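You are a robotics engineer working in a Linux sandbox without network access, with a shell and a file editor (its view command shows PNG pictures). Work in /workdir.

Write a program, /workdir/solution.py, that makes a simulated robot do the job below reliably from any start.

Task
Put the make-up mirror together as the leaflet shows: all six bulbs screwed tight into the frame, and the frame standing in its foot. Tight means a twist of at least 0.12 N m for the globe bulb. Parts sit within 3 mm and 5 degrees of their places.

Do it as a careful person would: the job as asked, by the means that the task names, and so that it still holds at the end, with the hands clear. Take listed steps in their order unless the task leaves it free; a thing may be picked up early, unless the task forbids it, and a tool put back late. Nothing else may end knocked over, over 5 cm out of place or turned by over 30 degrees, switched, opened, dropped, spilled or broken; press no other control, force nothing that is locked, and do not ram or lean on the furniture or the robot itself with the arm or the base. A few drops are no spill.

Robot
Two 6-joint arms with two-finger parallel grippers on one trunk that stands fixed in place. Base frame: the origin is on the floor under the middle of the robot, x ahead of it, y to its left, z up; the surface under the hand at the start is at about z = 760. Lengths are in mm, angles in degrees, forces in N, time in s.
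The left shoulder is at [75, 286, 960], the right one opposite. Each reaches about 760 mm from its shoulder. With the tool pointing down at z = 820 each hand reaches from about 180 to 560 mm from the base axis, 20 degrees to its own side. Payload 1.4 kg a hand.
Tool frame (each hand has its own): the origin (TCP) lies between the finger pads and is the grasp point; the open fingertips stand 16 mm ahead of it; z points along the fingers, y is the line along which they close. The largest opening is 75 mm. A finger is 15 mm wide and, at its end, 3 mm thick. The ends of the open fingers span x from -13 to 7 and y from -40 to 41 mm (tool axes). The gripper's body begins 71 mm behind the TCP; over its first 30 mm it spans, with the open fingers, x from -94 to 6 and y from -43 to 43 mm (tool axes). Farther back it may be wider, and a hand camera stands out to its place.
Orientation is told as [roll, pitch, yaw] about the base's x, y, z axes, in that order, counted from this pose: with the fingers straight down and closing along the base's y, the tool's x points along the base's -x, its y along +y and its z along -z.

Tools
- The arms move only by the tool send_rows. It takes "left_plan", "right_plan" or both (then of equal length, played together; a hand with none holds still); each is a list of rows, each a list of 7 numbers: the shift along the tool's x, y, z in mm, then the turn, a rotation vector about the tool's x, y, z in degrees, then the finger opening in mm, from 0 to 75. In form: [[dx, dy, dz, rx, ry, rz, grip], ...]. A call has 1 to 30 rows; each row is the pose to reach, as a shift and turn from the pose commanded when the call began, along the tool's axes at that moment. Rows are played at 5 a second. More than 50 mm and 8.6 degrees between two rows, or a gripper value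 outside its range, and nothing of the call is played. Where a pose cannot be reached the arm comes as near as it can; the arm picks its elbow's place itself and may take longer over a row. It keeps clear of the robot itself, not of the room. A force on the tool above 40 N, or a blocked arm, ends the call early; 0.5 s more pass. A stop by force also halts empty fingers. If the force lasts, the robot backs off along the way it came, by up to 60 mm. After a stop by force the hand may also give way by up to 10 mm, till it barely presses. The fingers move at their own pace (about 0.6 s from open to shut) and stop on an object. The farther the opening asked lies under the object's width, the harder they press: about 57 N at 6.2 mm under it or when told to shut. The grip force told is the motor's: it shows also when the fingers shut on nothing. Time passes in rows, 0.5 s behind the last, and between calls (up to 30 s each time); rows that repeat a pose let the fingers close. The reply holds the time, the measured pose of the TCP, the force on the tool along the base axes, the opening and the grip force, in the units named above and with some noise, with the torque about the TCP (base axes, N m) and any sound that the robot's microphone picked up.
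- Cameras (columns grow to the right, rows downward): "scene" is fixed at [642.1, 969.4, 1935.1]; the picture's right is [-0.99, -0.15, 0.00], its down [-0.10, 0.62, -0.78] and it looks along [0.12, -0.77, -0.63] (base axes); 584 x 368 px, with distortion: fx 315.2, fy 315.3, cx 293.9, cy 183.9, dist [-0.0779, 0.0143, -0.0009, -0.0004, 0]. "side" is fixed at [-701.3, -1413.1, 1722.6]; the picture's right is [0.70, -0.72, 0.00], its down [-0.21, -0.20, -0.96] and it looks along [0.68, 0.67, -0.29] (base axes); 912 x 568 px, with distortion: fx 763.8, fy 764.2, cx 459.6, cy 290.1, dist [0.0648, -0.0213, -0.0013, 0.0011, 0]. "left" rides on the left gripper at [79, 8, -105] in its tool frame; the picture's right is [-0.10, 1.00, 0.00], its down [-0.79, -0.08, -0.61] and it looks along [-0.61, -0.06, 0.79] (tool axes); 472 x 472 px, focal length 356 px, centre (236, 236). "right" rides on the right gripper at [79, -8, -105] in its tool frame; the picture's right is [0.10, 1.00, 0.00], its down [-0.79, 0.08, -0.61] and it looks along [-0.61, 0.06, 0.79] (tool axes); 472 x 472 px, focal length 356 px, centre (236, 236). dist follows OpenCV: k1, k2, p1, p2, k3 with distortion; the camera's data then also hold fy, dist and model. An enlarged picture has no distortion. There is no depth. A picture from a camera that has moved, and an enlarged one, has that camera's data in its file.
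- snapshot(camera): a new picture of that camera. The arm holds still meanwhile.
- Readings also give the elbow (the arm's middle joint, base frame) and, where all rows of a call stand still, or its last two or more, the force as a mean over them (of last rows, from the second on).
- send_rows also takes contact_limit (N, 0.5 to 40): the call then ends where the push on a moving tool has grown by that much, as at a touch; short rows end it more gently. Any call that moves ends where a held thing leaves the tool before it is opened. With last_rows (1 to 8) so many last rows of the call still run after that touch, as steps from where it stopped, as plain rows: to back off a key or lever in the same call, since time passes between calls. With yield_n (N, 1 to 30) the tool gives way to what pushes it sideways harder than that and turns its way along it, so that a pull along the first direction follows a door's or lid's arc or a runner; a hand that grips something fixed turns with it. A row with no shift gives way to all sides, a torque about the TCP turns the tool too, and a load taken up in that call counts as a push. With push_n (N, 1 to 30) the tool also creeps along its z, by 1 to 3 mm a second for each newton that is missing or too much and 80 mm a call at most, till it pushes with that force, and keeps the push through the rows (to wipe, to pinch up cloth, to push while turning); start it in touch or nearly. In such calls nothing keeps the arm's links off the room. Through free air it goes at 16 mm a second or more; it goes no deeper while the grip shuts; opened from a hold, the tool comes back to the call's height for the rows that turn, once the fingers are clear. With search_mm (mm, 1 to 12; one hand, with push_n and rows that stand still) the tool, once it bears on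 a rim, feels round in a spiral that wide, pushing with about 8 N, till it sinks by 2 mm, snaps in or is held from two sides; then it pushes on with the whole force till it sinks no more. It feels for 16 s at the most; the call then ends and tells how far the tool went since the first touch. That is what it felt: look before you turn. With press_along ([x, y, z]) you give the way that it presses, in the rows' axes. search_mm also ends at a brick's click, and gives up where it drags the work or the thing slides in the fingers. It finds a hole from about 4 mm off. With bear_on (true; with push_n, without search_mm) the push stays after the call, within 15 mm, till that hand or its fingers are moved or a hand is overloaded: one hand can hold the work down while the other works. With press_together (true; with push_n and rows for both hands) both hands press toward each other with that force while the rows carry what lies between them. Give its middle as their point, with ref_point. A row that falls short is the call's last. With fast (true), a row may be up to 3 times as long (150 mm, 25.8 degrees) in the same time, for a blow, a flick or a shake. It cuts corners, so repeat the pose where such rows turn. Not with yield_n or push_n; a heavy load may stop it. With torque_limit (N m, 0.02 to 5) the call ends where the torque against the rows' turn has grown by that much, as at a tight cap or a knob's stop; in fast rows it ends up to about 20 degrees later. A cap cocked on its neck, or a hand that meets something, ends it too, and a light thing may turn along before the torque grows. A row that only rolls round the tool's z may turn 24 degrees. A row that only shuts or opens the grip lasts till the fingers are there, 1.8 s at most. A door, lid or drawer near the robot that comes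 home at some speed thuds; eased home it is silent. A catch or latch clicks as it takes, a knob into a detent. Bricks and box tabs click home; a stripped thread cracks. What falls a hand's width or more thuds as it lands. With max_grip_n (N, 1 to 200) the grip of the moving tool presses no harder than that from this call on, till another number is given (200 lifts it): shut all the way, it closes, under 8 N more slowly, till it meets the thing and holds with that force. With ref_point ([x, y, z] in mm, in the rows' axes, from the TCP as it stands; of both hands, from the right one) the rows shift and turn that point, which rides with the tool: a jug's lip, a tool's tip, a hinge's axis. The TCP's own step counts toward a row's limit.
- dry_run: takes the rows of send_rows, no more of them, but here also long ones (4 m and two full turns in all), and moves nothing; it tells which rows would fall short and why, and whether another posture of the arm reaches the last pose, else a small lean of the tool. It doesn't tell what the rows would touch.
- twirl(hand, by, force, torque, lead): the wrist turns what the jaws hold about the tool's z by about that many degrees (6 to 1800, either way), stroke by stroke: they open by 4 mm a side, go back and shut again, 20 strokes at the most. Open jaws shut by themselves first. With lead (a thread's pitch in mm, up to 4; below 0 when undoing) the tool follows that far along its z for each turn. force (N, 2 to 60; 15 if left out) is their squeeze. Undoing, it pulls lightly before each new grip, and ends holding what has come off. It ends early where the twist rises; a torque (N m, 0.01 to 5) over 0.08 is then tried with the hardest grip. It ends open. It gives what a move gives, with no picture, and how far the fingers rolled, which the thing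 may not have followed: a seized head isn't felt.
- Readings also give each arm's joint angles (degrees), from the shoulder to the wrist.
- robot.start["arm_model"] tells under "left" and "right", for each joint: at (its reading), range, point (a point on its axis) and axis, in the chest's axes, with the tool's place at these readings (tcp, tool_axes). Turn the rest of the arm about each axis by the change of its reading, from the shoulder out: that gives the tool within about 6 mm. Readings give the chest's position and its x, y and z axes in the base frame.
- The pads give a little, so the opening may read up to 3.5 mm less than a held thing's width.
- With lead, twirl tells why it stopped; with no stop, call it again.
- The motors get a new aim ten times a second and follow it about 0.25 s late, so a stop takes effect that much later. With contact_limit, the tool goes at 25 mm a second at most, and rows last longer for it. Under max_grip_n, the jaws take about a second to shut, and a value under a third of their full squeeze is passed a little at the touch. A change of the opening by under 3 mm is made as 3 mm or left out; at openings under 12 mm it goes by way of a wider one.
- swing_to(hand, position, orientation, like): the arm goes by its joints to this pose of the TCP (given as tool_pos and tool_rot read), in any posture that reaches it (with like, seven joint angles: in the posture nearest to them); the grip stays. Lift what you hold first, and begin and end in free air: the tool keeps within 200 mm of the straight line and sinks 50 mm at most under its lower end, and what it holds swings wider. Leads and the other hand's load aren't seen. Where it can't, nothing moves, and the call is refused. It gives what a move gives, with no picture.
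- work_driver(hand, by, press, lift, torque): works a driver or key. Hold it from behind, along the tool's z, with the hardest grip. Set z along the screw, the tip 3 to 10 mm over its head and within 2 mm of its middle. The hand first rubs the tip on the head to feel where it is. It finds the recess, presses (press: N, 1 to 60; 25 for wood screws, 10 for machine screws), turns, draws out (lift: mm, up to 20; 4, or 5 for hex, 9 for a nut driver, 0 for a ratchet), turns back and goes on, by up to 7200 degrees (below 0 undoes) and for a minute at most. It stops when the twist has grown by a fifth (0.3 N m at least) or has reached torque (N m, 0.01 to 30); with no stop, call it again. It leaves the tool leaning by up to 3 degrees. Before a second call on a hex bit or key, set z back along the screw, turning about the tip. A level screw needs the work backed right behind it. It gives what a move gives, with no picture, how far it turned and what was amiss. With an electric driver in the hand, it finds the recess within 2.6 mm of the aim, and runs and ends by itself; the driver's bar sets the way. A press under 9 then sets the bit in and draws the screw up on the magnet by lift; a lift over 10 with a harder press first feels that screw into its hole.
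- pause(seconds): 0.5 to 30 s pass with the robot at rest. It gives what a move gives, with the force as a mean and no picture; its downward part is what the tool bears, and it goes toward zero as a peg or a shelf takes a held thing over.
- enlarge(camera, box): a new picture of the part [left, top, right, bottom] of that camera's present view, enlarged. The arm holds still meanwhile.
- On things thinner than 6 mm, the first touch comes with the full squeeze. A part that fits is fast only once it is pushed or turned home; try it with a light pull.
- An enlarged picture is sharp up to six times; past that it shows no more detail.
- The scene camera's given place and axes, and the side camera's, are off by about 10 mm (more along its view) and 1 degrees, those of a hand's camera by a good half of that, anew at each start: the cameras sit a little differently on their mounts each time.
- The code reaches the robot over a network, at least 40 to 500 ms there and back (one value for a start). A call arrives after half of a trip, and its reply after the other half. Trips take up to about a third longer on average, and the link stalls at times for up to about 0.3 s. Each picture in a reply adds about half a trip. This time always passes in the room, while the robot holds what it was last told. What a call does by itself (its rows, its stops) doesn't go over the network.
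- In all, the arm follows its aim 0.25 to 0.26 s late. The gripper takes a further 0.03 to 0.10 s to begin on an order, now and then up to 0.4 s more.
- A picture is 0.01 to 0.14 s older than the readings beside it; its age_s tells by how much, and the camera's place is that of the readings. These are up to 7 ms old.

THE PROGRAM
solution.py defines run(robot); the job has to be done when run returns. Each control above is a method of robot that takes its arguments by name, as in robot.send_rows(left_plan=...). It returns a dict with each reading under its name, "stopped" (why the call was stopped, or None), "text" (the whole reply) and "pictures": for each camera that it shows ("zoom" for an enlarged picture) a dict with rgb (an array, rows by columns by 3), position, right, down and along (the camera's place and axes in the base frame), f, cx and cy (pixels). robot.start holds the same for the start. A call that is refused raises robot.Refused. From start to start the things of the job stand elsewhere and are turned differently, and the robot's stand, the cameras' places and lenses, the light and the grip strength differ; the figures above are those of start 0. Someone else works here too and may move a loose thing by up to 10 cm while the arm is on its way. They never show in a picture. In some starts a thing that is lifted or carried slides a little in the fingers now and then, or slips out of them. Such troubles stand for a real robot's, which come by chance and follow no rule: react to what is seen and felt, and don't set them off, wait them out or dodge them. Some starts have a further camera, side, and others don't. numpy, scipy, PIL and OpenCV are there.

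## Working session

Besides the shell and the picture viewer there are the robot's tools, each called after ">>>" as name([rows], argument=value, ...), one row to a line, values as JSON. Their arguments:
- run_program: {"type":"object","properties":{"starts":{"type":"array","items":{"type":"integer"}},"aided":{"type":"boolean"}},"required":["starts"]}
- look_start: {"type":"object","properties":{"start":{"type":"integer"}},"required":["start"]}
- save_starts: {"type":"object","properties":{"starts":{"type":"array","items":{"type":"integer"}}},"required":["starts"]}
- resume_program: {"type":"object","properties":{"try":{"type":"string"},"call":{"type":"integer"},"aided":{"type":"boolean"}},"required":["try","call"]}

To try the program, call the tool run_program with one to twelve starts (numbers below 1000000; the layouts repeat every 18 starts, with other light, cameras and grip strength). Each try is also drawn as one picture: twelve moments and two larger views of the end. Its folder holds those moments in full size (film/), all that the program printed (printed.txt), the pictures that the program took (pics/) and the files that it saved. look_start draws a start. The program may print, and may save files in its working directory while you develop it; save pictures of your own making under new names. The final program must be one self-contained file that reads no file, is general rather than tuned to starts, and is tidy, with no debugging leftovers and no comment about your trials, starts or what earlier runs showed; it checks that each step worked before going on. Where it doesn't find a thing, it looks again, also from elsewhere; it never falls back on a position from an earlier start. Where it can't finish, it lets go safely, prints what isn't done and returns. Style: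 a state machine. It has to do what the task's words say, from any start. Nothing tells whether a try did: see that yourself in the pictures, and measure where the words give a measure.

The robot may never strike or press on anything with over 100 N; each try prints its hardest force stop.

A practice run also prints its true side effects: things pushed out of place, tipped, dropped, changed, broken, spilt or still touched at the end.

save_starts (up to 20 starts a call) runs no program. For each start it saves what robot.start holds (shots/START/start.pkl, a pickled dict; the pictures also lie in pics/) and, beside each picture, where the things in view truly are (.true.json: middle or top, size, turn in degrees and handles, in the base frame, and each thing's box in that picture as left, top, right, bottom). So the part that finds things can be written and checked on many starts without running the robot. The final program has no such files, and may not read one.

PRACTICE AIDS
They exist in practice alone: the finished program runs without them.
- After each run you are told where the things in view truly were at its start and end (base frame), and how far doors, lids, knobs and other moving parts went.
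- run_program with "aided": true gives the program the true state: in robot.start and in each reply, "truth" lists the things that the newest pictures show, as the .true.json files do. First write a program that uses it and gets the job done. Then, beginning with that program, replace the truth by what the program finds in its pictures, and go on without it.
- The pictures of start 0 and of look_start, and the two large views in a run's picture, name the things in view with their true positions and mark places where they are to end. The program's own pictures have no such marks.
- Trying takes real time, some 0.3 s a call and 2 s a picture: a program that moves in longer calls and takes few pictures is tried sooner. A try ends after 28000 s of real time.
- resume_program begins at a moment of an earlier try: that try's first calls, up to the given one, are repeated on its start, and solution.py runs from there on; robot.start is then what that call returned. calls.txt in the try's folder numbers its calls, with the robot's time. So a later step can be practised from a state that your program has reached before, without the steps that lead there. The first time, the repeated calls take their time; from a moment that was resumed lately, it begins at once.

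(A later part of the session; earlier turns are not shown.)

```bash
cd /workdir/dev; cat bench.py plan.py world.py space.py
```

```text
# ---------------------------------------------------------------- looking at the table

LYING = np.column_stack([-Z, X, -Y])          # the frame on its back, its tongue to the left
STANDING = pose(p=(0, 0, 157.5))              # the frame in the foot's axes
TRAY_TOP = 18.0
RESTING = {'tray': pose(p=(0, 0, BOARD_Z)), 'foot': pose(p=(0, 0, BOARD_Z)), 'frame': pose(LYING, (0, 0, 812))}
ON_THE_BOARD = [0.2, 0.2, 10, 60, 60, 0.5]    # how far a thing's turn and shift are open when it lies flat
ANYHOW = [8, 8, 10, 60, 60, 15]
WOBBLE = [1, 1, 0.7, 2, 2, 0.7]
TRUNK = Box(pose(), (-200, -200, 0), (70, 200, 2000))
SCAN = [(-80, 330), (60, 330), (60, 150), (-80, 150), (-80, -30), (60, -30),
        (-80, 480), (60, 480), (190, 350), (-80, -200), (60, -200), (-80, -400), (60, -400)]


class Bench:
    """What is known of the things on the table, and the ways of looking at them."""

    def __init__(self, robot):
        self.link, self.world = Link(robot), World()
        self.left, self.right = Arm(self.link, self.world, 'left'), Arm(self.link, self.world, 'right')
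        self.loose = []          # poses of the bulbs that lie about
        self.fitted = set()      # the sockets that hold a bulb
        self.outlooks = cycle([(0, -72), (0, -80), (-35, -62), (35, -62)])

    def other(self, arm):
        return self.right if arm is self.left else self.left

    def mark(self, name):
        return self.world.mark(name)

    def furniture(self):
        if 'tray' not in self.world.nominal:
            return [Box(pose(), (150, -2000, 0), (2000, 2000, 840)), Box(pose(), (490, -2000, 0), (2000, 2000, 1030))]
        board = self.board
        return [TRUNK, Box(board, (-175, -2000, -700), (2000, 2000, TABLE_Z - BOARD_Z)),
                Box(board, (-125, -400, -9), (125, 400, 0)),
                Box(board, (-95, -370, 0), (95, -150, 35)),                                  # the frame's rests
                Box(board @ pose(rot(Y, 17), (128, 0, -9)), (0, -212, 0), (250, 212, 285)),  # the leaflet
                Box(self.mark('tray'), (-64, -95, 0), (64, 95, TRAY_TOP))]

    @property
    def board(self):
        return self.mark('tray') @ pose(p=(0, -230, 0))

    def mirror(self, F=None, fitted=None):
        """The foot and, unless a hand holds it, the frame with its bulbs; or with the frame at F."""
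        solids = []
        if 'foot' in self.world.nominal:
            solids.append(Box(self.mark('foot'), (-45, -70, 0), (45, 70, FOOT_HEIGHT)))
        if F is None and 'frame' in self.world.nominal and self.right.holds != 'frame':
            F = self.mark('frame')
        if F is not None:
            collars = np.array([[*socket + 7 * X, 13] for socket in SOCKETS])
            solids += [Box(F, (FACE_X, -90, -105), (8, 90, 105)), Box(F, (-6, -25, TONGUE_END), (6, 25, 0)),
                       Balls(placed(F, np.vstack([collars, fitted_balls(self.fitted if fitted is None else fitted)])))]
        return solids

    def strays(self, but=None):
        return [Balls(placed(B, BULB_BALLS)) for B in self.loose if B is not but]

    def solids(self, arm):
        """All that the arm has to keep clear of."""
        other = self.other(arm)
        return self.furniture() + self.mirror() + self.strays() + [Balls(other.balls(other.q), ARM_GAP)]

    def travel(self, arm, T, **options):
        arm.travel(T, self.solids(arm), **options)

    def park(self, arm):
        """Takes the arm up and out to its own side."""
        T = pose(tilted(0, 25), (330, 390 if arm is self.left else -390, 1030))
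        if np.linalg.norm(arm.tool[:3, 3] - T[:3, 3]) > 40:
            self.travel(arm, T)

    def look_at(self, arm, target, distance, azimuth, elevation, shunned=(), blockers=()):
        """Turns the arm's camera on the target and takes a picture."""
        solids = self.solids(arm) + list(shunned)
        for T in arm.viewpoints(target, azimuth, elevation, distance):
            sight = np.column_stack([np.linspace(target, apply(T, CAMERA_PLACE), 30)[3:], np.full(27, 5.0)])
            if arm.room(T, solids) > CLEARANCE + 5 and all(blocker.gap(sight) > 0 for blocker in blockers):
                self.travel(arm, T)
                return arm.view()
        raise Trouble(f'the {arm.hand} camera gets no view of {target.round()}')

    def covered(self, arm, view, name):
        """The view with all that may cover a landmark marked in it."""
        balls = [placed(B, BULB_BALLS) for B in self.loose]
        for each in (self.left, self.right):
            if each is not arm:
                balls.append(placed(each.tool, hand_balls(round(each.opening))))
            if each.holds != name:
                balls.append(placed(each.tool, each.load))
        if 'frame' in self.world.nominal and self.right.holds != 'frame':
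            balls.append(placed(self.mark('frame'), fitted_balls(self.fitted) if name == 'frame' else FRAME_BALLS))
        return view.behind(placed(inv(arm.camera), np.vstack(balls)))

    def match(self, arm, view, name, T=None, pixels=45):
        """The fit of a landmark that the view shows close to its known pose, or to T; else None."""
        C = inv(arm.camera) @ (self.mark(name) if T is None else T)
        view = self.covered(arm, view, name)
        P, uv, _ = image_edges(view, MODELS[name], C)
        if (view.shows(uv) & (P[:, 2] > 20)).sum() < 50:
            return None
        fit = locate(view, MODELS[name], C, pixels)
        return fit if fit.share > 0.42 and fit.count > 35 else None

    def confirm(self, arm, view, name):
        """Takes in the view of a landmark that may have shifted a little; returns the fit."""
        fit = self.match(arm, view, name)
        self.world.loosen(name, WOBBLE if name == 'frame' else [0, 0, 0.5, 1.5, 1.5, 0])
        if not fit or self.world.observe(arm.hand, arm.q, arm.eye, name, fit, 8) > 8:
            raise Trouble(f'the {name} is not where it was')
        return fit

    def glance(self, arm, view):
        """Takes in the tray and the foot, where the view happens to show them."""
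        for name in ('tray', 'foot'):
            fit = self.match(arm, view, name, pixels=15)
            if fit and fit.share > 0.6:
                self.world.observe(arm.hand, arm.q, arm.eye, name, fit, 5)

    def discover(self, arm, name, places, resting=None):
        """Looks at these places in turn till a landmark shows that rests in its usual way, or in this one."""
        for place in places:
            T = shifted(RESTING[name] if resting is None else resting, (*place[:2], 0))
            view = self.look_at(arm, T[:3, 3], 430, 0.4 * arm.azimuth_to(T[:3, 3]), -62 if resting is None else -30)
            C = inv(arm.camera) @ spot(view, arm.camera, MODELS[name], T, 220, range(-36, 37, 6))
            fit = locate(view, MODELS[name], C, pixels=12)
            if fit.share > 0.5 and fit.count > 0.3 * len(MODELS[name].front):
                if name not in self.world.nominal or self.world.observe(arm.hand, arm.q, arm.eye, name, fit, 6) > 6:
                    seen = arm.camera @ fit.C
                    turn = rot(Z, rotvec(seen[:3, :3] @ T[:3, :3].T)[2])
                    self.world.place(name, pose(turn @ T[:3, :3], (*seen[:2, 3], T[2, 3])),
                                     ANYHOW if name == 'frame' else ON_THE_BOARD)
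                    self.world.observe(arm.hand, arm.q, arm.eye, name, fit, 9)
                return
        raise Trouble(f'the {name} is not to be seen')

    def globe(self, arm, near, across, view=None):
        """The place of the globe that the arm's camera shows near this point."""
        middle = find_globe(view or arm.view(), apply(inv(arm.camera), near), across, 8)
        if middle is None:
            raise Trouble('the bulb is not where it should be')
        return apply(arm.camera, middle)

    def possible_axes(self, middle):
        """The ways in which a bulb with its globe here can point without reaching into the furniture."""
        solids = self.furniture() + self.mirror()
        axes = [axis for axis in ALL_AXES if min(solid.gap(np.array([[*middle + 29 * axis, 6]])) for solid in solids) > -4]
        if (abs(apply(inv(self.mark('tray')), middle)[:2]) < (50, 80)).all():
            return [axis for axis in axes if axis[2] > -0.4] + [-Z]
        return axes or ALL_AXES

    def inspect(self, arm, near):
        """The pose of the bulb that lies near this point, seen from above and from its side; or None."""
        views, joints_at, middles = [], [], []
        azimuth, elevation, across = 0.6 * arm.azimuth_to(near), -80, 22
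        for _ in range(2):
            others = [Balls(placed(B, BULB_BALLS)) for B in self.loose if np.linalg.norm(B[:3, 3] - near) > 25]
            view = self.look_at(arm, near, 215, azimuth, elevation, blockers=self.mirror() + others)
            self.glance(arm, view)
            middle = find_globe(view, apply(inv(arm.camera), near), across, 18)
            if middle is None:
                return None
            views, joints_at, middles = [*views, view], [*joints_at, arm.q], [*middles, middle]
            cameras = [self.world.tool(arm.hand, q) @ inv(arm.eye) for q in joints_at]
            near = crossing(cameras, middles)
            sights = [(v, shifted(c, near - apply(c, m))) for v, c, m in zip(views, cameras, middles)]
            B = find_stem(sights, near, self.possible_axes(near))
            aside = (bearing(B[:3, 2])[0] - azimuth) % 180 - 90
            azimuth, elevation, across = azimuth + np.clip(aside, -55, 55), -42, 14
        return B

    def may_hold_bulb(self, points):
        """Whether each of these points lies over the open table, off the frame and the known bulbs."""
        x, y, _ = apply(inv(self.board), points).T
        allowed = (x > -185) & (x < np.where(abs(y) < 225, 125, 260)) & (abs(y) < 600)
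        allowed &= (abs(apply(inv(self.mark('frame')), points)) > (45, 100, 115)).any(1)
        for B in self.loose:
            allowed &= np.linalg.norm(points[:, :2] - B[:2, 3], axis=1) > 22
        return allowed

    def scan(self):
        """Looks over the table, from another side each time, till all the loose bulbs are known."""
        self.loose = []
        turn, elevation = next(self.outlooks)
        for x, y in SCAN:
            if len(self.loose) + len(self.fitted) >= len(SOCKETS):
                return
            arm, target = self.left if y > -100 else self.right, apply(self.board, (x, y, GLOBE))
            self.park(self.other(arm))
            view = self.look_at(arm, target, 310, 0.4 * arm.azimuth_to(target) + turn, elevation)
            self.glance(arm, view)
            for near in spot_globes(view, arm.camera, BOARD_Z + 21, self.may_hold_bulb):
                B = self.inspect(arm, near) if self.may_hold_bulb(near[None])[0] else None
                if B is not None and all(np.linalg.norm(B[:3, 3] - known[:3, 3]) > 20 for known in self.loose):
                    self.loose.append(B)


# ---------------------------------------------------------------- choosing grasps

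HELD = np.array([-3.0, 0.0, 7.0])     # where a globe sits between the fingers
SLANT = 28.0                          # degrees between the fingers and the axis of a bulb that is screwed
BULB_OPENING, ROLL_OPENING = 46.0, 54.0
APPROACH = pose(p=(0, 0, -55))
HOLES = [(x, y, TRAY_TOP + 15) for x in (35, -35) for y in (-65, 0, 65)]   # globes that rest on the tray's holes
HANDOVER = [(x, y, GLOBE) for x in (-85, -35) for y in (85, 30, -25)]
UNREADY = 50.0


def slanted(slant=SLANT):
    """The pose, in the tool's axes, of a bulb that is held for screwing."""
    return pose(rot(Y, -slant), HELD)


def grasp_room(arm, T, solids):
    """The least gap on the way into the grasp T and up out of it."""
    room = arm.room(T, solids, BULB_OPENING) if T[2, 2] < -0.4 else -99.0
    for way, spare in ((T @ pose(p=-15 * Z), 0), (T @ APPROACH, 6), (shifted(T, 50 * Z), 6)):
        if room > -9:
            room = min(room, arm.room(way, solids, BULB_OPENING) - spare)
    return room


def screwing_grasp(arm, B, solids):
    """A tool pose that takes the bulb as it has to be held for screwing, or None."""
    for gap, slant, spin in product((0, -3), (SLANT, 32, 24, 36), (0, -20, 20, -45, 45, -90, 90, -135, 135, 180)):
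        T = B @ pose(rot(Z, spin)) @ inv(slanted(slant))
        if grasp_room(arm, T, solids) > gap:
            return T
    return None


def any_grasps(arm, B, solids):
    """Pairs of a rating and a tool pose that takes the bulb by its globe, the best first."""
    grasps = []
    for yaw, tilt, lean, deep in product(range(-135, 136, 15), (-15, 0, 15, 30, 45), (0, -25, 25), (7, 11)):
        R = tilted(yaw, tilt) @ rot(X, lean)
        skew = abs(R[:, 1] @ B[:3, 2])
        if skew < 0.55:
            T = pose(R, B[:3, 3] - R @ (-2, 0, deep))
            room = grasp_room(arm, T, solids)
            if room > -8:
                grasps.append((min(room, 4) - abs(tilt - 15) / 40 - abs(lean) / 20 - 3 * skew - (deep - 7) / 2, T))
    return sorted(grasps, key=lambda grasp: -grasp[0])


def setting_down(arm, held, B, solids):
    """The most upright tool pose that gives the held bulb the pose B and keeps clear, or None."""
    poses = sorted((B @ pose(rot(Z, spin)) @ inv(held) for spin in range(0, 360, 20)), key=lambda T: T[2, 2])
    return next((T for T in poses[:3] if grasp_room(arm, T, solids) > 0), None)


class Planner(Bench):
    """Chooses how the bulbs are laid out, and how the left hand turns them."""

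    def finished(self):
        """The furniture, and the mirror as it will stand."""
        return self.furniture() + self.mirror(self.mark('foot') @ STANDING, range(len(SOCKETS)))

    def awkwardness(self, B, solids):
        """Under UNREADY where a bulb lies out of the way and can be taken for screwing."""
        azimuth, elevation = bearing(B[:3, 2])
        cost = abs(azimuth + 10) / 15 + abs(elevation + 16) / 10 + np.linalg.norm(B[:3, 3] - self.mark('tray')[:3, 3]) / 40
        aside = abs(apply(inv(self.mark('foot')), B[:3, 3])[1]) > 155
        return cost if aside and screwing_grasp(self.left, B, solids) is not None else cost + UNREADY

    def resting_places(self, but=None):
        """Pairs of an awkwardness and a free pose for a bulb, the least awkward first."""
        others, places = self.strays(but), []
        solids, near = self.finished() + others, self.mirror() + others
        middles = [*apply(self.mark('tray'), HOLES), *apply(self.board, HANDOVER)]
        for middle, azimuth, elevation in product(middles, range(-100, 81, 15), (-16, 18)):
            B = bulb_pose(middle, heading(azimuth, elevation))
            if all(solid.gap(placed(B, BULB_BALLS)) > 9 for solid in near):
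                astray = [moved(B, np.array([0, 0, turn, 0, 0, 0])) for turn in (-9, 9)]
                places.append((max(self.awkwardness(each, solids) for each in astray), B))
        return sorted(places, key=lambda place: place[0])

    def best_move(self, arm, B, limit):
        """A rating, grasp, place and release for laying a bulb less awkwardly than limit; or None."""
        solids = self.furniture() + self.mirror() + self.strays(B)
        grasps = any_grasps(arm, B, solids)
        places = [place for place in self.resting_places(B) if place[0] < limit - 1] if grasps else []
        moves = []
        for rating, T in grasps[:40]:
            if moves and rating < max(move[0] for move in moves):
                break
            for cost, place in places:
                release = setting_down(arm, inv(T) @ B, place, solids)
                if release is not None:
                    moves.append((rating - 0.3 * min(cost, 12) - 6 * (1 + release[2, 2]), T, place, release))
                    break
        return max(moves, key=lambda move: move[0], default=None)

    def urgency(self, B):
        """Low for a bulb that is hemmed in by the tray or the foot, but not by other bulbs."""
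        globe = np.array([[*B[:3, 3], GLOBE]])
        fixed, movable = ([solid.gap(globe) for solid in solids] for solids in (self.furniture()[-1:] + self.mirror(), self.strays(B)))
        return min(30, *fixed) - 1.5 * min([25, *movable])

    def on_axis(self, socket, out):
        """The point on a socket's axis so far out of its mouth."""
        return apply(self.mark('frame'), SOCKETS[socket] - out * X)

    def facing(self, point, roll, held):
        """The tool's pose that has the held bulb's globe at the point, and its axis square to the frame."""
        axis = held[:3, 2]
        across = unit(Y - axis * axis[1])
        return (pose(self.mark('frame')[:3, :3] @ rot(X, roll) @ rot(Y, 90), point)
                @ inv(pose(np.column_stack([np.cross(across, axis), across, axis]), held[:3, 3])))

    def stroke_range(self, socket, held):
        """The rolls about a socket's axis between which the left hand turns a bulb."""
        solids = self.furniture() + self.mirror(fitted=self.fitted - {socket}) + self.strays()

        def free(roll):
            for out in (18, 45):
                T = self.facing(self.on_axis(socket, out), roll, held)
                q = self.world.readings('left', T)
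                if self.left.room(T, solids, ROLL_OPENING) < 2 or q[4] > 156 or q[2] < 36:
                    return False
            return True

        rolls = {roll for roll in range(-110, 61, 5) if free(roll)}
        for span in range(85, 29, -5):
            starts = [roll for roll in rolls if rolls >= set(range(roll, roll + span + 1, 5))]
            if starts:
                start = min(starts, key=lambda roll: abs(roll + 70))
                return start, start + span
        raise Trouble('the left hand has no room to turn the bulb')


# ---------------------------------------------------------------- where things are

class World:
    """A Kalman filter over the errors of both arms' readings and the poses of the landmarks."""

    ARM_SPREAD = np.repeat([2.5, 2.5, 1.0, 8.0, 0.6, 0.8], 3)   # joints, shoulder turn and shift, tool turn and shift
    ARMS = {'left': slice(0, 18), 'right': slice(18, 36)}
    MARKS = {'foot': slice(36, 42), 'frame': slice(42, 48), 'tray': slice(48, 54)}

    def __init__(self):
        self.x = np.zeros(54)
        self.P = np.diag(np.concatenate([self.ARM_SPREAD, self.ARM_SPREAD, np.ones(18)]) ** 2)
        self.nominal = {}

    def _errors(self, hand, x):
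        a = (self.x if x is None else x)[self.ARMS[hand]]
        return a[:6], pose(p=SHOULDER[hand]) @ nudge(a[6:12]) @ pose(p=-SHOULDER[hand]), nudge(a[12:])

    def tool(self, hand, q, x=None):
        """The true pose of the tool at the joint readings q."""
        offsets, base, tip = self._errors(hand, x)
        return base @ links(hand, q + offsets)[-1] @ tip

    def readings(self, hand, T):
        """The joint readings at which the tool truly has the pose T, or None."""
        offsets, base, tip = self._errors(hand, None)
        q = joints(hand, inv(base) @ T @ inv(tip))
        return None if q is None else q - offsets

    def place(self, name, T, spread):
        """Starts a landmark anew at about this pose."""
        s = self.MARKS[name]
        self.nominal[name], self.x[s], self.P[s], self.P[:, s] = T, 0, 0, 0
        self.P[s, s] = np.diag(np.square(spread))

    def loosen(self, name, spread):
        """Allows that a landmark has moved by about so much."""
        s = self.MARKS[name]
        self.P[s, s] += np.diag(np.square(spread))

    def drift(self, hand, degrees):
        """Allows that an arm's errors have changed with its posture."""
        joint = np.r_[self.ARMS[hand]][:6]
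        self.P[joint, joint] += degrees ** 2

    def mark(self, name, x=None):
        return moved(self.nominal[name], (self.x if x is None else x)[self.MARKS[name]])

    def observe(self, hand, q, eye, name, fit, gate=6.0):
        """Takes in a landmark's pose as a hand camera saw it, unless it is more than gate
        standard deviations off; returns that distance."""
        def miss(x):
            return difference(fit.C, eye @ inv(self.tool(hand, q, x)) @ self.mark(name, x))

        lever = np.eye(6)
        lever[3:, :3] = np.radians(np.cross(np.eye(3), fit.C[:3, 3] - eye[:3, 3]).T)
        noise = 2 * fit.covariance + lever @ np.diag(np.repeat([0.12, 0.4], 3) ** 2) @ lever.T
        x = self.x
        for _ in range(3):
            r, H = miss(x), np.zeros((6, len(x)))
            for i in np.r_[self.ARMS[hand], self.MARKS[name]]:
                H[:, i] = (r - miss(x + 0.01 * np.eye(len(x))[i])) / 0.01
            r = r + H @ (x - self.x)
            weight = np.linalg.inv(H @ self.P @ H.T + noise)
            gain = self.P @ H.T @ weight
            x = self.x + gain @ r
        distance = float(np.sqrt(r @ weight @ r))
        if distance < gate:
            self.x, self.P = x, self.P - gain @ H @ self.P
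            self.P = (self.P + self.P.T) / 2
        return distance


# ---------------------------------------------------------------- clearance

FINGER = np.array([[-8, 0, 16], [5, 0, 17], [5, 3, 17], [6, 8, -11],
                   [6, 0, -71], [-94, 0, -71], [6, 32, -60], [-94, 8, -71.0]])


@lru_cache
def hand_balls(opening):
    """Balls (x, y, z, radius) that cover the gripper and its camera, in the tool's axes."""
    finger = np.vstack([np.linspace(FINGER[a], FINGER[b], n) for a, b, n in ((0, 5, 12), (2, 3, 4), (3, 6, 5), (0, 6, 6))])
    finger = np.column_stack([finger + [0, opening / 2, 0], np.full(len(finger), 2.0)])
    body = [[x, y, -86, 19] for x in (-80, -44, -8) for y in (-42, -14, 14, 42)]
    rest = [[-44, 0, -125, 38], [-44, 0, -166, 48], [20, 0, -108, 12], [50, 0, -110, 12], [85, 0, -113, 30]]
    return np.vstack([finger, finger * [1, -1, 1, 1], body, rest])


BULB_BALLS = np.array([[0, 0, 0, GLOBE], [0, 0, 17, NECK], [0, 0, 28, 7]])
FRAME_BALLS = np.array([[-4, y, z, 17] for y in range(-75, 76, 25) for z in range(-90, 91, 30)]
                       + [[0, y, z, 8] for y in (-18, 0, 18) for z in (-115, -130, -143)], float)
SHAPES = {'bulb': BULB_BALLS, 'frame': FRAME_BALLS}


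def placed(T, balls):
    return np.column_stack([apply(T, balls[:, :3]), balls[:, 3]])


def fitted_balls(sockets):
    """Balls that cover the bulbs in these sockets, in the frame's axes."""
    return np.array([ball for k in sockets for ball in placed(bulb_pose(SOCKETS[k] - 24 * X, X), BULB_BALLS)]).reshape(-1, 4)


def limb_balls(hand, q):
    """Balls that cover the upper arm and forearm, in the base frame."""
    shoulder, elbow, wrist = (T[:3, 3] for T in links(hand, q)[1:4])
    centres = np.vstack([np.linspace(shoulder, elbow, 5), np.linspace(elbow, wrist, 6)])
    return np.column_stack([centres, np.full(len(centres), 45.0)])


class Box:
    def __init__(self, T, low, high):
        self.inverse, self.middle, self.half = inv(T), np.add(low, high) / 2, np.subtract(high, low) / 2

    def gap(self, balls):
        d = abs(apply(self.inverse, balls[:, :3]) - self.middle) - self.half
        return (np.linalg.norm(np.maximum(d, 0), axis=1) + np.minimum(d.max(1), 0) - balls[:, 3]).min()


class Balls:
    def __init__(self, balls, margin=0.0):
        self.balls = balls + [0, 0, 0, margin]

    def gap(self, balls):
        return (cdist(balls[:, :3], self.balls[:, :3]) - balls[:, 3:] - self.balls[:, 3]).min()


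def shortest_route(nodes, passable):
    """The shortest chain from the first to the last of these joint readings whose links are passable."""
    cost = cdist(nodes * JOINT_WEIGHT, nodes * JOINT_WEIGHT) + 10
    queue, reached = [(0.0, 0.0, [0])], set()
    while queue:
        _, spent, chain = heapq.heappop(queue)
        i = chain[-1]
        if i in reached or (i and not passable(nodes[chain[-2]], nodes[i])):
            continue
        if i == len(nodes) - 1:
            return nodes[chain[1:]]
        reached.add(i)
        for j in set(range(len(nodes))) - reached:
            heapq.heappush(queue, (spent + cost[i, j] + cost[j, -1], spent + cost[i, j], chain + [j]))
    return None
```

```bash
cd /workdir/dev; cat kin.py bulb.py dbg.py dbg2.py res.sh e20.py lib.py ed.py
```

```text
import heapq
from copy import copy
from functools import cached_property, lru_cache
from itertools import cycle, product

import cv2
import numpy as np
from scipy.ndimage import map_coordinates
from scipy.spatial.distance import cdist
from scipy.spatial.transform import Rotation

X, Y, Z = np.eye(3)
DOWN = np.diag([-1.0, 1.0, -1.0])           # tool axes (columns) with the fingers straight down
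SHOULDER = {'left': np.array([60.0, 300.0, 960.0]), 'right': np.array([60.0, -300.0, 960.0])}
JOINT_LOW = np.array([-148.0, -88.0, 2.0, -88.0, 2.0, -118.0])
JOINT_HIGH = np.array([173.0, 118.0, 175.0, 88.0, 178.0, 118.0])
JOINT_WEIGHT = np.array([1.0, 1.0, 0.8, 0.5, 0.4, 0.3])   # how far each joint swings the hand


def unit(v):
    v = np.asarray(v, float)
    return v / np.linalg.norm(v)


def rot(axis, degrees):
    return from_rotvec(unit(axis) * degrees)


def heading(azimuth, elevation):
    a, e = np.radians([azimuth, elevation])
    return np.array([np.cos(a) * np.cos(e), np.sin(a) * np.cos(e), np.sin(e)])


def bearing(v):
    """The azimuth and elevation of a direction."""
    return np.degrees([np.arctan2(v[1], v[0]), np.arctan2(v[2], np.hypot(v[0], v[1]))])


def tilted(azimuth, tilt):
    """The tool's axes with the fingers raised from straight down by tilt, toward the azimuth."""
    return rot(Z, azimuth) @ rot(Y, -tilt) @ DOWN


def rotvec(R):
    return np.degrees(Rotation.from_matrix(R).as_rotvec())


def from_rotvec(v):
    return cv2.Rodrigues(np.radians(np.asarray(v, float)))[0]


def pose(R=None, p=None):
    T = np.eye(4)
    if R is not None:
        T[:3, :3] = R
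    if p is not None:
        T[:3, 3] = p
    return T


def inv(T):
    return pose(T[:3, :3].T, -T[:3, :3].T @ T[:3, 3])


def nudge(x):
    """The pose for a small turn (degrees) and shift (mm), given as six numbers."""
    return pose(from_rotvec(x[:3]), x[3:])


def difference(A, B):
    """The turn and shift, in the outer axes, that take the pose B to A."""
    return np.concatenate([rotvec(A[:3, :3] @ B[:3, :3].T), A[:3, 3] - B[:3, 3]])


def moved(T, x):
    """The pose T turned about its own origin and shifted, in the outer axes."""
    return pose(from_rotvec(x[:3]) @ T[:3, :3], T[:3, 3] + x[3:])


def between(A, B, step, turn):
    """Poses on the straight way from A to B, no farther apart than step (mm) and turn (degrees)."""
    d = difference(B, A)
    n = int(max(np.linalg.norm(d[3:]) / step, np.linalg.norm(d[:3]) / turn)) + 1
    return [moved(A, d * k / n) for k in range(1, n + 1)]


def apply(T, p):
    return np.asarray(p, float) @ T[:3, :3].T + T[:3, 3]


def shifted(T, v):
    return pose(T[:3, :3], T[:3, 3] + v)


def mirror_signs(hand):
    return np.array([-1, 1, 1, 1, -1, -1.0]) if hand == 'left' else np.ones(6)


def links(hand, q):
    """Frames of the six joints and of the tool for the joint readings q."""
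    a = (np.asarray(q, float) - [0, 0, 90, 0, 90, 0]) * mirror_signs(hand)
    T, frames = pose(p=SHOULDER[hand]), []
    offsets = [(0, 0, 0), (20, 0, 0), (0, 0, 264), (245, 0, 60), (74, 0, 0), (0, 0, 0)]
    for offset, axis, angle in zip(offsets, (Z, Y, Y, Y, -Z, X), a):
        T = T @ pose(rot(axis, angle), offset)
        frames.append(T)
    frames.append(T @ pose(np.column_stack([-Z, Y, X]), (166.3, 0, -44)))
    return frames


def joints(hand, T):
    """Joint readings that give the tool pose T, or None where it is out of reach."""
    R = T[:3, :3]
    wrist = apply(T, (-44, 0, -166.3)) - SHOULDER[hand]
    yaw = np.arctan2(wrist[1], wrist[0])
    flat = rot(Z, -np.degrees(yaw))
    z = flat @ R[:, 2]
    pitch = np.arctan2(-z[2], z[0])
    if pitch < -np.pi / 2:
        pitch += 2 * np.pi
    side = -np.arcsin(np.clip(z[1], -1, 1))
    r = np.hypot(wrist[0], wrist[1]) - 20 - 74 * np.cos(pitch)
    h = wrist[2] + 74 * np.sin(pitch)
    reach, fore = np.hypot(r, h), np.hypot(245, 60)
    c = (reach ** 2 - 264 ** 2 - fore ** 2) / (2 * 264 * fore)
    if abs(c) > 1:
        return None
    bend = np.arccos(c)
    q2 = np.arctan2(r, h) - np.arctan2(fore * np.sin(bend), 264 + fore * np.cos(bend))
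    q3 = bend - np.arctan2(245, 60)
    x = (rot(Y, np.degrees(pitch)) @ rot(-Z, np.degrees(side))).T @ flat @ R[:, 0]
    roll = np.arctan2(x[1], -x[2])
    return np.degrees([yaw, q2, q3, pitch - q2 - q3, side, roll]) * mirror_signs(hand) + [0, 0, 90, 0, 90, 0]


def joint_margin(q):
    """Degrees left to the nearest joint limit; negative where a pose is out of reach."""
    return -99.0 if q is None else float(min((q - JOINT_LOW).min(), (JOINT_HIGH - q).min(), q[2] - 25))


# ---------------------------------------------------------------- bulbs

NECK, NECK_END, CAP, THREAD_END = 9.4, 22.0, 6.3, 31.0
THREAD = np.array([r * heading(a, 0) + s * Z for r, s in ((6.4, 24), (6.4, 27), (6.4, 30), (3, 34)) for a in range(0, 360, 45)])


def bulb_radius(s):
    """The bulb's radius at a distance s from the globe's middle toward the cap."""
    stem = np.interp(s, [0, NECK_END, NECK_END + 0.01, THREAD_END, CAP_END, CAP_END + 0.01],
                     [NECK, NECK, CAP, CAP, 2.5, 0], left=0)
    return np.maximum(np.sqrt(np.maximum(GLOBE ** 2 - s ** 2, 0)), stem)


def past_bulb(points, rays, along):
    """Which of the rays, followed so far from these points, stay outside a bulb."""
    probe = points[:, None] + rays[:, None] * along[:, None]
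    return (np.hypot(probe[..., 0], probe[..., 1]) >= bulb_radius(probe[..., 2])).all(1)


def bulb_outline(eye):
    """The outline of a bulb, its z toward the cap, as it is seen from eye."""
    def ring(axis, count):
        u = unit(np.cross(axis, eye + [0.01, 0.02, 0] + 9 * np.roll(axis, 1)))
        a = np.arange(count)[:, None] * 2 * np.pi / count
        return np.cos(a) * u + np.sin(a) * np.cross(axis, u)

    distance, across = np.linalg.norm(eye), max(np.hypot(*eye[:2]), 2 * NECK)
    toward, k = unit([*eye[:2] + 1e-6, 0]), GLOBE / np.linalg.norm(eye)
    n = ring(eye / distance, 48) * np.sqrt(1 - k * k) + k * eye / distance
    parts = [(GLOBE * n, n, np.cross(n, eye))]
    for radius, along in ((NECK, np.arange(15.5, 21, 1.0)), (CAP, np.arange(22.5, 31, 1.2))):
        for side in (1, -1):
            n = toward * radius / across + np.cross(Z, toward) * side * np.sqrt(1 - (radius / across) ** 2)
            parts.append((radius * n + np.outer(along, Z), np.tile(n, (len(along), 1)), np.tile(Z, (len(along), 1))))
    for radius, s, count in ((NECK, NECK_END, 28), (CAP, THREAD_END, 18)):
        n = ring(Z, count)
        parts.append((radius * n + s * Z, n + Z, np.cross(Z, n)))
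    points, outward, tangents = (np.vstack(a) for a in zip(*parts))
    rays = (points - eye) / np.linalg.norm(points - eye, axis=1, keepdims=True)
    normals = np.cross(rays, tangents)
    normals *= (np.sign((normals * outward).sum(1)) / (np.linalg.norm(normals, axis=1) + 1e-9))[:, None]
    free = past_bulb(points + 0.5 * normals, rays, np.arange(-45, 45, 0.8))
    tangents = tangents / np.linalg.norm(tangents, axis=1, keepdims=True)
    return Edges(points, points, normals, tangents, 'any', 1).only(free)


def bulb_pose(middle, axis):
    """A pose with its origin in the globe's middle, its z toward the cap and its y level."""
    side = unit(np.cross(Z, unit(axis)) + 1e-9 * Y)
    return pose(np.column_stack([np.cross(side, unit(axis)), side, unit(axis)]), middle)


def fit_bulb(sights, T, reaches=(8, 5, 3, 2), spread=(30, 30, 30, 30), expected=None):
    """Fits a bulb's pose to pairs of a picture and its camera's pose. spread is how far its axis
    (degrees) and its middle's x, y and z (mm) may lie from the expected ones."""
    expected = T if expected is None else expected
    prior = np.diag(1 / np.array([spread[0]] * 2 + list(spread), float) ** 2)
    for reach in reaches:
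        rows, offsets, stem, visible = [], [], [], []
        for view, camera in sights:
            model = bulb_outline(apply(inv(T), camera[:3, 3]))
            C = inv(camera) @ T
            P, uv, n = image_edges(view, model, C)
            offset, found = find_edges(view, model, uv, n, reach)
            shown = view.shows(uv)
            g = (np.column_stack([n, -(n * P[:, :2]).sum(1) / P[:, 2]]) * view.f / P[:, 2:]) @ camera[:3, :3].T
            lever = np.outer(model.front[:, 2] * (model.front[:, 2] > 15.2), T[:3, 2])
            rows.append(np.hstack([np.radians(np.cross(lever, g)), g])[found & shown])
            offsets.append(offset[found & shown])
            stem.append(lever.any(1)[found & shown])
            visible.append(lever.any(1)[shown])
        J, r, stem, visible = np.vstack(rows), *map(np.concatenate, (offsets, stem, visible))
        back = np.concatenate([np.degrees(np.cross(T[:3, 2], expected[:3, 2])), expected[:3, 3] - T[:3, 3]])
        x = np.zeros(6)
        for scale in (1, 0.6, 0.4, 0.3, 0.3):
            w = 1 / (1 + ((r - J @ x) / (scale * reach)) ** 2) ** 2
            x = np.linalg.solve(J.T @ (J * w[:, None]) + prior, J.T @ (w * r) + prior @ back)
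        T = moved(T, x)
    good = abs(r - J @ x) < 1.0
    return T, (good & ~stem).sum() / max((~visible).sum(), 16), (good & stem).sum() / max(visible.sum(), 10)


def roundness(view, middles, count=32):
    """How well the outlines of globes at these places, in the camera's axes, meet edges."""
    distance = np.linalg.norm(middles, axis=1)[:, None, None]
    toward = middles[:, None] / distance
    side = np.cross(toward, Y)
    side /= np.linalg.norm(side, axis=-1, keepdims=True)
    a = np.arange(count)[:, None] * 2 * np.pi / count
    rim = (np.cos(a) * side + np.sin(a) * np.cross(toward, side)) * GLOBE / np.sqrt(1 - (GLOBE / distance) ** 2)
    uv = view.project(middles[:, None] + rim)
    t = np.roll(uv, -1, 1) - np.roll(uv, 1, 1)
    n = t[..., ::-1] * [1, -1] / (np.linalg.norm(t, axis=-1, keepdims=True) + 1e-9)
    shown = view.shows(uv)
    return (view.edginess(uv, n) * shown).sum(1) / np.maximum(shown.sum(1), 0.6 * count)


def find_globe(view, near, across, deep):
    """The middle of the globe within so many mm of a point in the camera's axes, or None."""
    axes = bulb_pose(near, near)[:3, :3]
    for half, count in ((across, int(across * view.f / near[2]) + 3), (near[2] / view.f * 2, 9)):
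        s = np.linspace(-half, half, count)
        middles = near + np.stack(np.meshgrid(s, s, np.linspace(-deep, deep, 7)), -1).reshape(-1, 3) @ axes.T
        score = roundness(view, middles)
        near, deep = middles[score.argmax()], deep / 3
    if score.max() < 0.5:
        return None
    return fit_bulb([(view, pose())], bulb_pose(near, near), (2, 2, 1.5), (0.1, 3, 3, 3))[0][:3, 3]


def spot_globes(view, camera, height, allowed):
    """Places at about this height, where allowed, that look like white globes; the roundest first."""
    uv = np.stack(np.meshgrid(*[np.arange(8, n - 8, 2.0) for n in view.size]), -1).reshape(-1, 2)
    rays = view.ray(uv)
    reach = (height - camera[2, 3]) / np.minimum(rays @ camera[2, :3], -0.01)
    middles = rays * reach[:, None]
    rgb = view.lookup(cv2.GaussianBlur(view.rgb, (0, 0), 4), uv)
    pale = (rgb.min(1) > 0.7 * rgb.max(1)) & (rgb.max(1) > 50)
    middles = middles[pale & view.shows(uv) & (reach < 520) & allowed(apply(camera, middles))]
    score = np.max([roundness(view, middles * k, 24) for k in (0.95, 1.0, 1.06)], 0) if len(middles) else np.zeros(0)
    places = []
    while score.max(initial=0) > 0.38:
        best = middles[score.argmax()]
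        score[np.linalg.norm(middles - best, axis=1) < 20] = 0
        if find_globe(view, best, 3, 0.08 * np.linalg.norm(best)) is not None:
            places.append(apply(camera, best))
    return places


def crossing(cameras, middles):
    """The point that the cameras see at these places; their directions count more than the distances."""
    points = [apply(camera, middle) for camera, middle in zip(cameras, middles)]
    rays = [unit(point - camera[:3, 3]) for camera, point in zip(cameras, points)]
    weights = [np.eye(3) - 0.9 * np.outer(ray, ray) for ray in rays]
    return np.linalg.solve(sum(weights), sum(w @ point for w, point in zip(weights, points)))


def stem_score(sights, T, slack):
    """How well a bulb's outline meets edges, allowing its axis to be so many degrees off, and its
    thread a place of much detail."""
    total = 0.0
    for view, camera in sights:
        C, eye = inv(camera) @ T, apply(inv(T), camera[:3, 3])
        outline = bulb_outline(eye)
        P, uv, n = image_edges(view, outline, C)
        reach = view.f / P[:, 2:] * (0.5 + np.radians(slack) * outline.front[:, 2:] * (outline.front[:, 2:] > 15))
        near = np.max([view.edginess(uv + k * reach * n, n) for k in (-1, -0.5, 0, 0.5, 1)], 0)
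        total += ((near - 0.4) * view.shows(uv)).sum()
        uv = view.project(apply(C, THREAD[past_bulb(THREAD, unit(eye)[None], np.arange(1.5, 40))]))
        total += ((view.lookup(view.detail, uv) - 0.5) * view.shows(uv)).sum()
    return total


def find_stem(sights, middle, axes):
    """The pose of the bulb with its globe here and about one of these axes that fits the pictures best."""
    rough = sorted((bulb_pose(middle, axis) for axis in axes), key=lambda T: stem_score(sights, T, 4))[-6:]
    fits = [fit_bulb(sights, T, (5, 3, 2, 2), (6, 0.3, 0.3, 0.3))[0] for T in rough]
    return bulb_pose(middle, max(fits, key=lambda T: stem_score(sights, T, 0))[:3, 2])


def side_axis(view, camera, near):
    """The axis of a bulb near this pose that is seen from its side. Its lean toward the camera
    shows less well, so half of that is taken from near."""
    sight, axis = unit(near[:3, 3] - camera[:3, 3]), near[:3, 2]
    starts = [moved(near, np.append(turn * sight, (0, 0, 0))) for turn in (0, -8, 8, -16, 16)]
    fits = [fit_bulb([(view, camera)], T, (12, 8, 5, 3, 2), (8, 1, 1, 1)) for T in starts]
    T, _, stem = max(fits, key=lambda fit: fit[2])
    normal = unit(np.cross(T[:3, 2], sight))
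    return unit(T[:3, 2] + axis - normal * (normal @ axis)) if stem > 0.45 else axis


ALL_AXES = np.array([heading(azimuth, elevation) for elevation in (-38, -19, 0, 18, 36, 54, 72, 89)
                     for azimuth in np.arange(0, 360, 8 / np.cos(np.radians(elevation)))])


# ======== debugging layer (not part of the final program)
import pickle, time
np.set_printoptions(precision=2,suppress=True,linewidth=200)
LOG=[]
_call=Link.call
def _logcall(s,name,**kw):
    r=_call(s,name,**kw)
    e={k:v for k,v in s.now.items() if k not in('pictures','arm_model')}; e.update(call=name,kw=kw); LOG.append(e)
    extra=[l for l in r['text'].split('\n') if not l.startswith(('time_s','left_','right_','chest','left joints','right joints','truth','head pan'))]
    if r['stopped'] or (extra and name not in('snapshot','enlarge')): print('  #',len(LOG),name,'STOP' if r['stopped'] else '',' | '.join(extra)[:300])
    return r
Link.call=_logcall
CAMS={}
_view=Arm.view
def _logview(a):
    v=_view(a); CAMS[len(LOG)]=dict(hand=a.hand,camera=a.camera,eye=a.eye,opening=a.opening,q=a.q); return v
Arm.view=_logview
_observe=World.observe
def _logobs(w,hand,q,eye,name,fit,gate=6.0):
    before=difference(w.tool(hand,q)@inv(eye)@fit.C,w.mark(name))
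    d=_observe(w,hand,q,eye,name,fit,gate)
    if VERBOSE or d>4: print(f'  obs #{len(LOG)} {hand} {name} share {fit.share:.2f} n {fit.count} d {d:.1f}{" REJECTED" if d>=gate else ""} off',before,'res',difference(w.tool(hand,q)@inv(eye)@fit.C,w.mark(name))[3:])
    return d
World.observe=_logobs
VERBOSE=False
def show(a,tag='',T=None):
    print(f"{tag} #{len(LOG)} t={a.link.now['time_s']} {a.hand}",a.tool[:3,3],'' if T is None else difference(a.tool,T),'lag',a.aim-a.q,'F',a.reading('ft_force'),'M',a.reading('moment'),'open',a.opening,a.reading('grasp_force'))
def truth(b,tag='',key='pink'):
    print(tag,[(t['name'][-5:],t['centre'],t['yaw'],t['tilt']) for t in b.link.now.get('truth',[]) if key in t['name'] or ('bulb' in t['name'] and t['centre'][2]>830)])
def _plain(o): return {k:v for k,v in vars(o).items() if not isinstance(v,(Link,World,Arm,Bench)) and not callable(v)}
def keep(b,tag,**k):
    d=dict(bench=_plain(b),world=_plain(b.world),left=_plain(b.left),right=_plain(b.right),**k)
    pickle.dump(d,open(f'state_{tag}.pkl','wb')); print('KEEP',tag,'call',len(LOG)+globals().get('BASE',0))
def restore(b,d):
    for k,o in(('bench',b),('world',b.world),('left',b.left),('right',b.right)): vars(o).update(d[k])
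def dump():
    pickle.dump(LOG,open('log.pkl','wb')); pickle.dump(CAMS,open('cams.pkl','wb'))

# ---- debugging of the job
def _wrap(cls,name,after=None):
    f=getattr(cls,name)
    def g(s,*a,**k):
        r=f(s,*a,**k)
        if after: after(s,r,*a,**k)
        return r
    g.__name__=name; setattr(cls,name,g)
def _b(j,B): return '(%d,%d,%d %d/%d)'%(*apply(inv(j.board),B[:3,3]).round(),*bearing(B[:3,2]).round())
def _p(*a): print(' ',f'#{len(LOG)}',*a)
_wrap(Job,'scan',lambda j,r:_p('scan',*[_b(j,B) for B in j.loose]))
_wrap(Job,'look_again',lambda j,r,arm,B:_p(arm.hand,'again',_b(j,B),_b(j,r)))
_wrap(Job,'pick',lambda j,r,arm,B,T:_p('picked',arm.held[:3,3],'meant',apply(inv(T),B[:3,3]),'open',arm.opening,'z',T[:3,2],'axis',arm.held[:3,2]))
_wrap(Job,'put_down',lambda j,r,arm,pl,T:_p('put',_b(j,pl),'tilt %d'%np.degrees(np.arccos(-T[2,2]))))
_wrap(Job,'check_frame_hold',lambda j,r:_p('frame hold',difference(inv(j.right.held),COLLAR_GRASP),j.right.opening))
_wrap(Job,'see_tongue',lambda j,r,f:_p('tongue',difference(r@TONGUE_CORNER,pose(None,(5.4,-25,32))),'F',j.right.reading('ft_force')))
_wrap(Job,'check_standing',lambda j,r:_p('standing',j.off))
_wrap(Job,'watch',lambda j,r,k,h:_p('watch',k,bearing(j.on_axis(k,20)-j.right.camera[:3,3]),round(np.linalg.norm(j.on_axis(k,20)-j.right.camera[:3,3])),j.stroke_range(k,h)))
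_wrap(Job,'roll_shift',lambda j,r,k,a,b:_p('shift',r))
_wrap(Job,'see_bulb',lambda j,r,k,with_axis=0:_p('bulb',r[:3,3]-SOCKETS[k],'tip',(apply(r,34*Z)-SOCKETS[k])[1:],'hold',j.left.held[:3,3],'slant %.1f side %.1f'%(np.degrees(np.arctan2(-j.left.held[0,2],j.left.held[2,2])),np.degrees(j.left.held[1,2]))))
_wrap(Job,'line_up',lambda j,r,k,roll:_p('lined up, error',r))
_wrap(Job,'depth',lambda j,r,k:_p('depth %.1f'%r))
_wrap(Job,'screw',lambda j,r:_p('twists',np.array(j.twists[j.socket])))
def _plainjob(j):
    d=_plain(j); d['arm']=j.arm and j.arm.hand; return d
def keepjob(j,state):
    n=len(LOG)+globals().get('BASE',0)
    pickle.dump(dict(bench=_plainjob(j),world=_plain(j.world),left=_plain(j.left),right=_plain(j.right),state=state,call=n),open(f'state_{n}.pkl','wb')); return n
def _state(name):
    f=getattr(Job,name)
    def g(j):
        if name!='choose': print(name,'call',keepjob(j,name),'t',j.link.now['time_s'])
        return f(j)
    g.__name__=name; setattr(Job,name,g)
for _n in('survey','choose','move_bulb','take_frame','stand_frame','fetch','start_bulb','screw','check','recover','give_up','undo'):
    if hasattr(Job,_n): _state(_n)
def run(robot):
    global BASE
    j=Job(robot); state='survey'
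    if 'STATE' in globals():
        restore(j,STATE); j.arm=j.arm and getattr(j,j.arm); state=STATE['state']; BASE=STATE['call']; j.troubles=TROUBLES if 'TROUBLES' in globals() else 0
    try: j.run(getattr(j,state))
    except SystemExit: pass
    finally: keepjob(j,'recover'); dump()
#!/bin/bash
cd /workdir/dev; python3 - "$@" <<'P'
import sys,glob,base64
d=glob.glob(f'/workdir/runs/{int(sys.argv[1].split("_")[0]):03d}_start{sys.argv[1].split("_")[1] if "_" in sys.argv[1] else "*"}')[0]
open('st.py','w').write('import base64,pickle\nSTATE=pickle.loads(base64.b64decode(%r))\n'%base64.b64encode(open(f'{d}/state_{sys.argv[2]}.pkl','rb').read()))
P

def run(robot):
    j=Job(robot); restore(j,STATE); arm=j.left; socket=j.socket; held=slanted()
    first,last=j.stroke_range(socket,held); inward=j.mark('frame')[:3,0]
    arm.line(j.facing(j.globe(arm,j.on_axis(socket,27),12),last,held),8,3); shift=np.zeros(3)
    for grip in [6]*8+[4,4,6,6,8,8,10,10,12,12,15,15,20,20,25,30,40]:
        end=j.globe(arm,apply(arm.tool,HELD),9)
        j.roll((last,first),(end,end-shift),held)
        start=j.globe(arm,apply(arm.tool,HELD),9)
        shift=end-start-inward*(inward@(end-start))
        arm.settle(j.facing(start,first,held),HELD,0.8,2)
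        out=j.depth(socket)
        arm.shut(grip); g=arm.reading('grasp_force')
        j.roll((first,last),(start,start+shift+1.5*inward),held,touching=True)
        m=-inward@arm.reading('moment'); v=j.right.view(); f=j.match(j.right,v,'frame')
        print(grip,g,arm.reading('grasp_force'),'out %.2f twist %.2f'%(out,m),'lag',arm.goal-arm.q,'frame',f and difference(j.right.camera@f.C,j.mark('frame')))
        arm.open(ROLL_OPENING)
import json,glob,pickle,time,sys
for f in('kin','vis','bulb','space','world','arm','bench'): exec(open(f'/workdir/dev/{f}.py').read())
import os
if os.path.exists('/workdir/dev/job.py'): exec(open('/workdir/dev/plan.py').read()); exec(open('/workdir/dev/job.py').read())
np.set_printoptions(precision=2,suppress=True,linewidth=200)
def rundir(r):
    r=str(r); return glob.glob(f'/workdir/runs/{int(r.split("_")[0]):03d}_start{r.split("_")[1] if "_" in r else "*"}')[0]
def load(f):
    d=json.load(open(f[:-4]+'.json')); d['rgb']=cv2.imread(f)[:,:,::-1]; return View(d)
def logof(r): return pickle.load(open(rundir(r)+'/log.pkl','rb'))
def pics(r):
    d=rundir(r); L=logof(r)
    f=sorted([x for x in glob.glob(d+'/pics/*.png') if '/000_' not in x],key=lambda x:int(x.split('/')[-1].split('_')[0]))
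    S=[(i+1,e) for i,e in enumerate(L) if e['call'] in('snapshot','enlarge')]
    return {i:(x,e) for x,(i,e) in zip(f[-len(S):],S)}
def cams(r): return pickle.load(open(rundir(r)+'/cams.pkl','rb'))
def draw(v,M,C,k=2,im=None):
    if im is None: im=cv2.resize(v.rgb.astype(np.uint8)[:,:,::-1],None,fx=k,fy=k,interpolation=cv2.INTER_CUBIC)
    _,uv,n=image_edges(v,M,C); off,ok=find_edges(v,M,uv,n,2); ok&=abs(off)<1.2
    for p,o,s in zip(uv,ok,v.shows(uv)): cv2.circle(im,tuple(np.clip((p*k+(k-1)/2)*8,-1e5,1e5).astype(int)),10,(0,255,0) if o else (0,0,255) if s else (255,0,0),-1,cv2.LINE_AA,3)
    return im
def drawb(v,cam,T,k=2,im=None): return draw(v,bulb_outline(apply(inv(T),cam[:3,3])),inv(cam)@T,k,im)
from sheet import sheet
def tile(ims,cols,size=None,f='/workdir/tmp/a.png'):
    size=size or ims[0].shape[1]; ims=[cv2.resize(i,(size,size*i.shape[0]//i.shape[1]),interpolation=cv2.INTER_AREA) for i in ims]
    ims+=[ims[0]*0]*(-len(ims)%cols); cv2.imwrite(f,np.vstack([np.hstack(ims[i:i+cols]) for i in range(0,len(ims),cols)]))
class FakeRobot:
    def __init__(s,e): s.start=e
def bench(r,tag='end',at=-1):
    b=Bench(FakeRobot(logof(r)[at])); d=pickle.load(open(rundir(r)+f'/state_{tag}.pkl','rb'))
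    for k,o in(('bench',b),('world',b.world),('left',b.left),('right',b.right)): vars(o).update(d[k])
    b.saved=d; return b
def sight(r,i,P=None,C=None):
    P=P or pics(r); C=C or cams(r); c=C[max(k for k in C if k<=i)]; v=load(P[i][0])
    for side in (1,-1):
        finger=(FINGER+[0,c['opening']/2,0])*[1,side,1]; v.hide(apply(c['eye'],finger[:6])); v.hide(apply(c['eye'],finger[[0,3,4,5,6,7]]))
    v.hide(apply(c['eye'],[[x,y,z] for x in(-94,4) for y in(-70,70) for z in(-62,-75)]))
    return v,c['camera']
def job(r,tag,at=None):
    L=logof(r); b=Job(FakeRobot(L[-1] if at is None else L[at-1])); d=pickle.load(open(rundir(r)+f'/state_{tag}.pkl','rb'))
    for k,o in(('bench',b),('world',b.world),('left',b.left),('right',b.right)): vars(o).update(d[k])
    b.L=L; return b
def up(im): return im[::-1,::-1].copy()
def sub(f,a,b,n=1):
    s=open(f).read(); assert s.count(a)>=1,(f,a); open(f,'w').write(s.replace(a,b) if n==0 else s.replace(a,b,n))
def cut(f,a,z,new):
    s=open(f).read(); i=s.index(a); j=s.index(z,i) if z else len(s); open(f,'w').write(s[:i]+new+s[j:])
```

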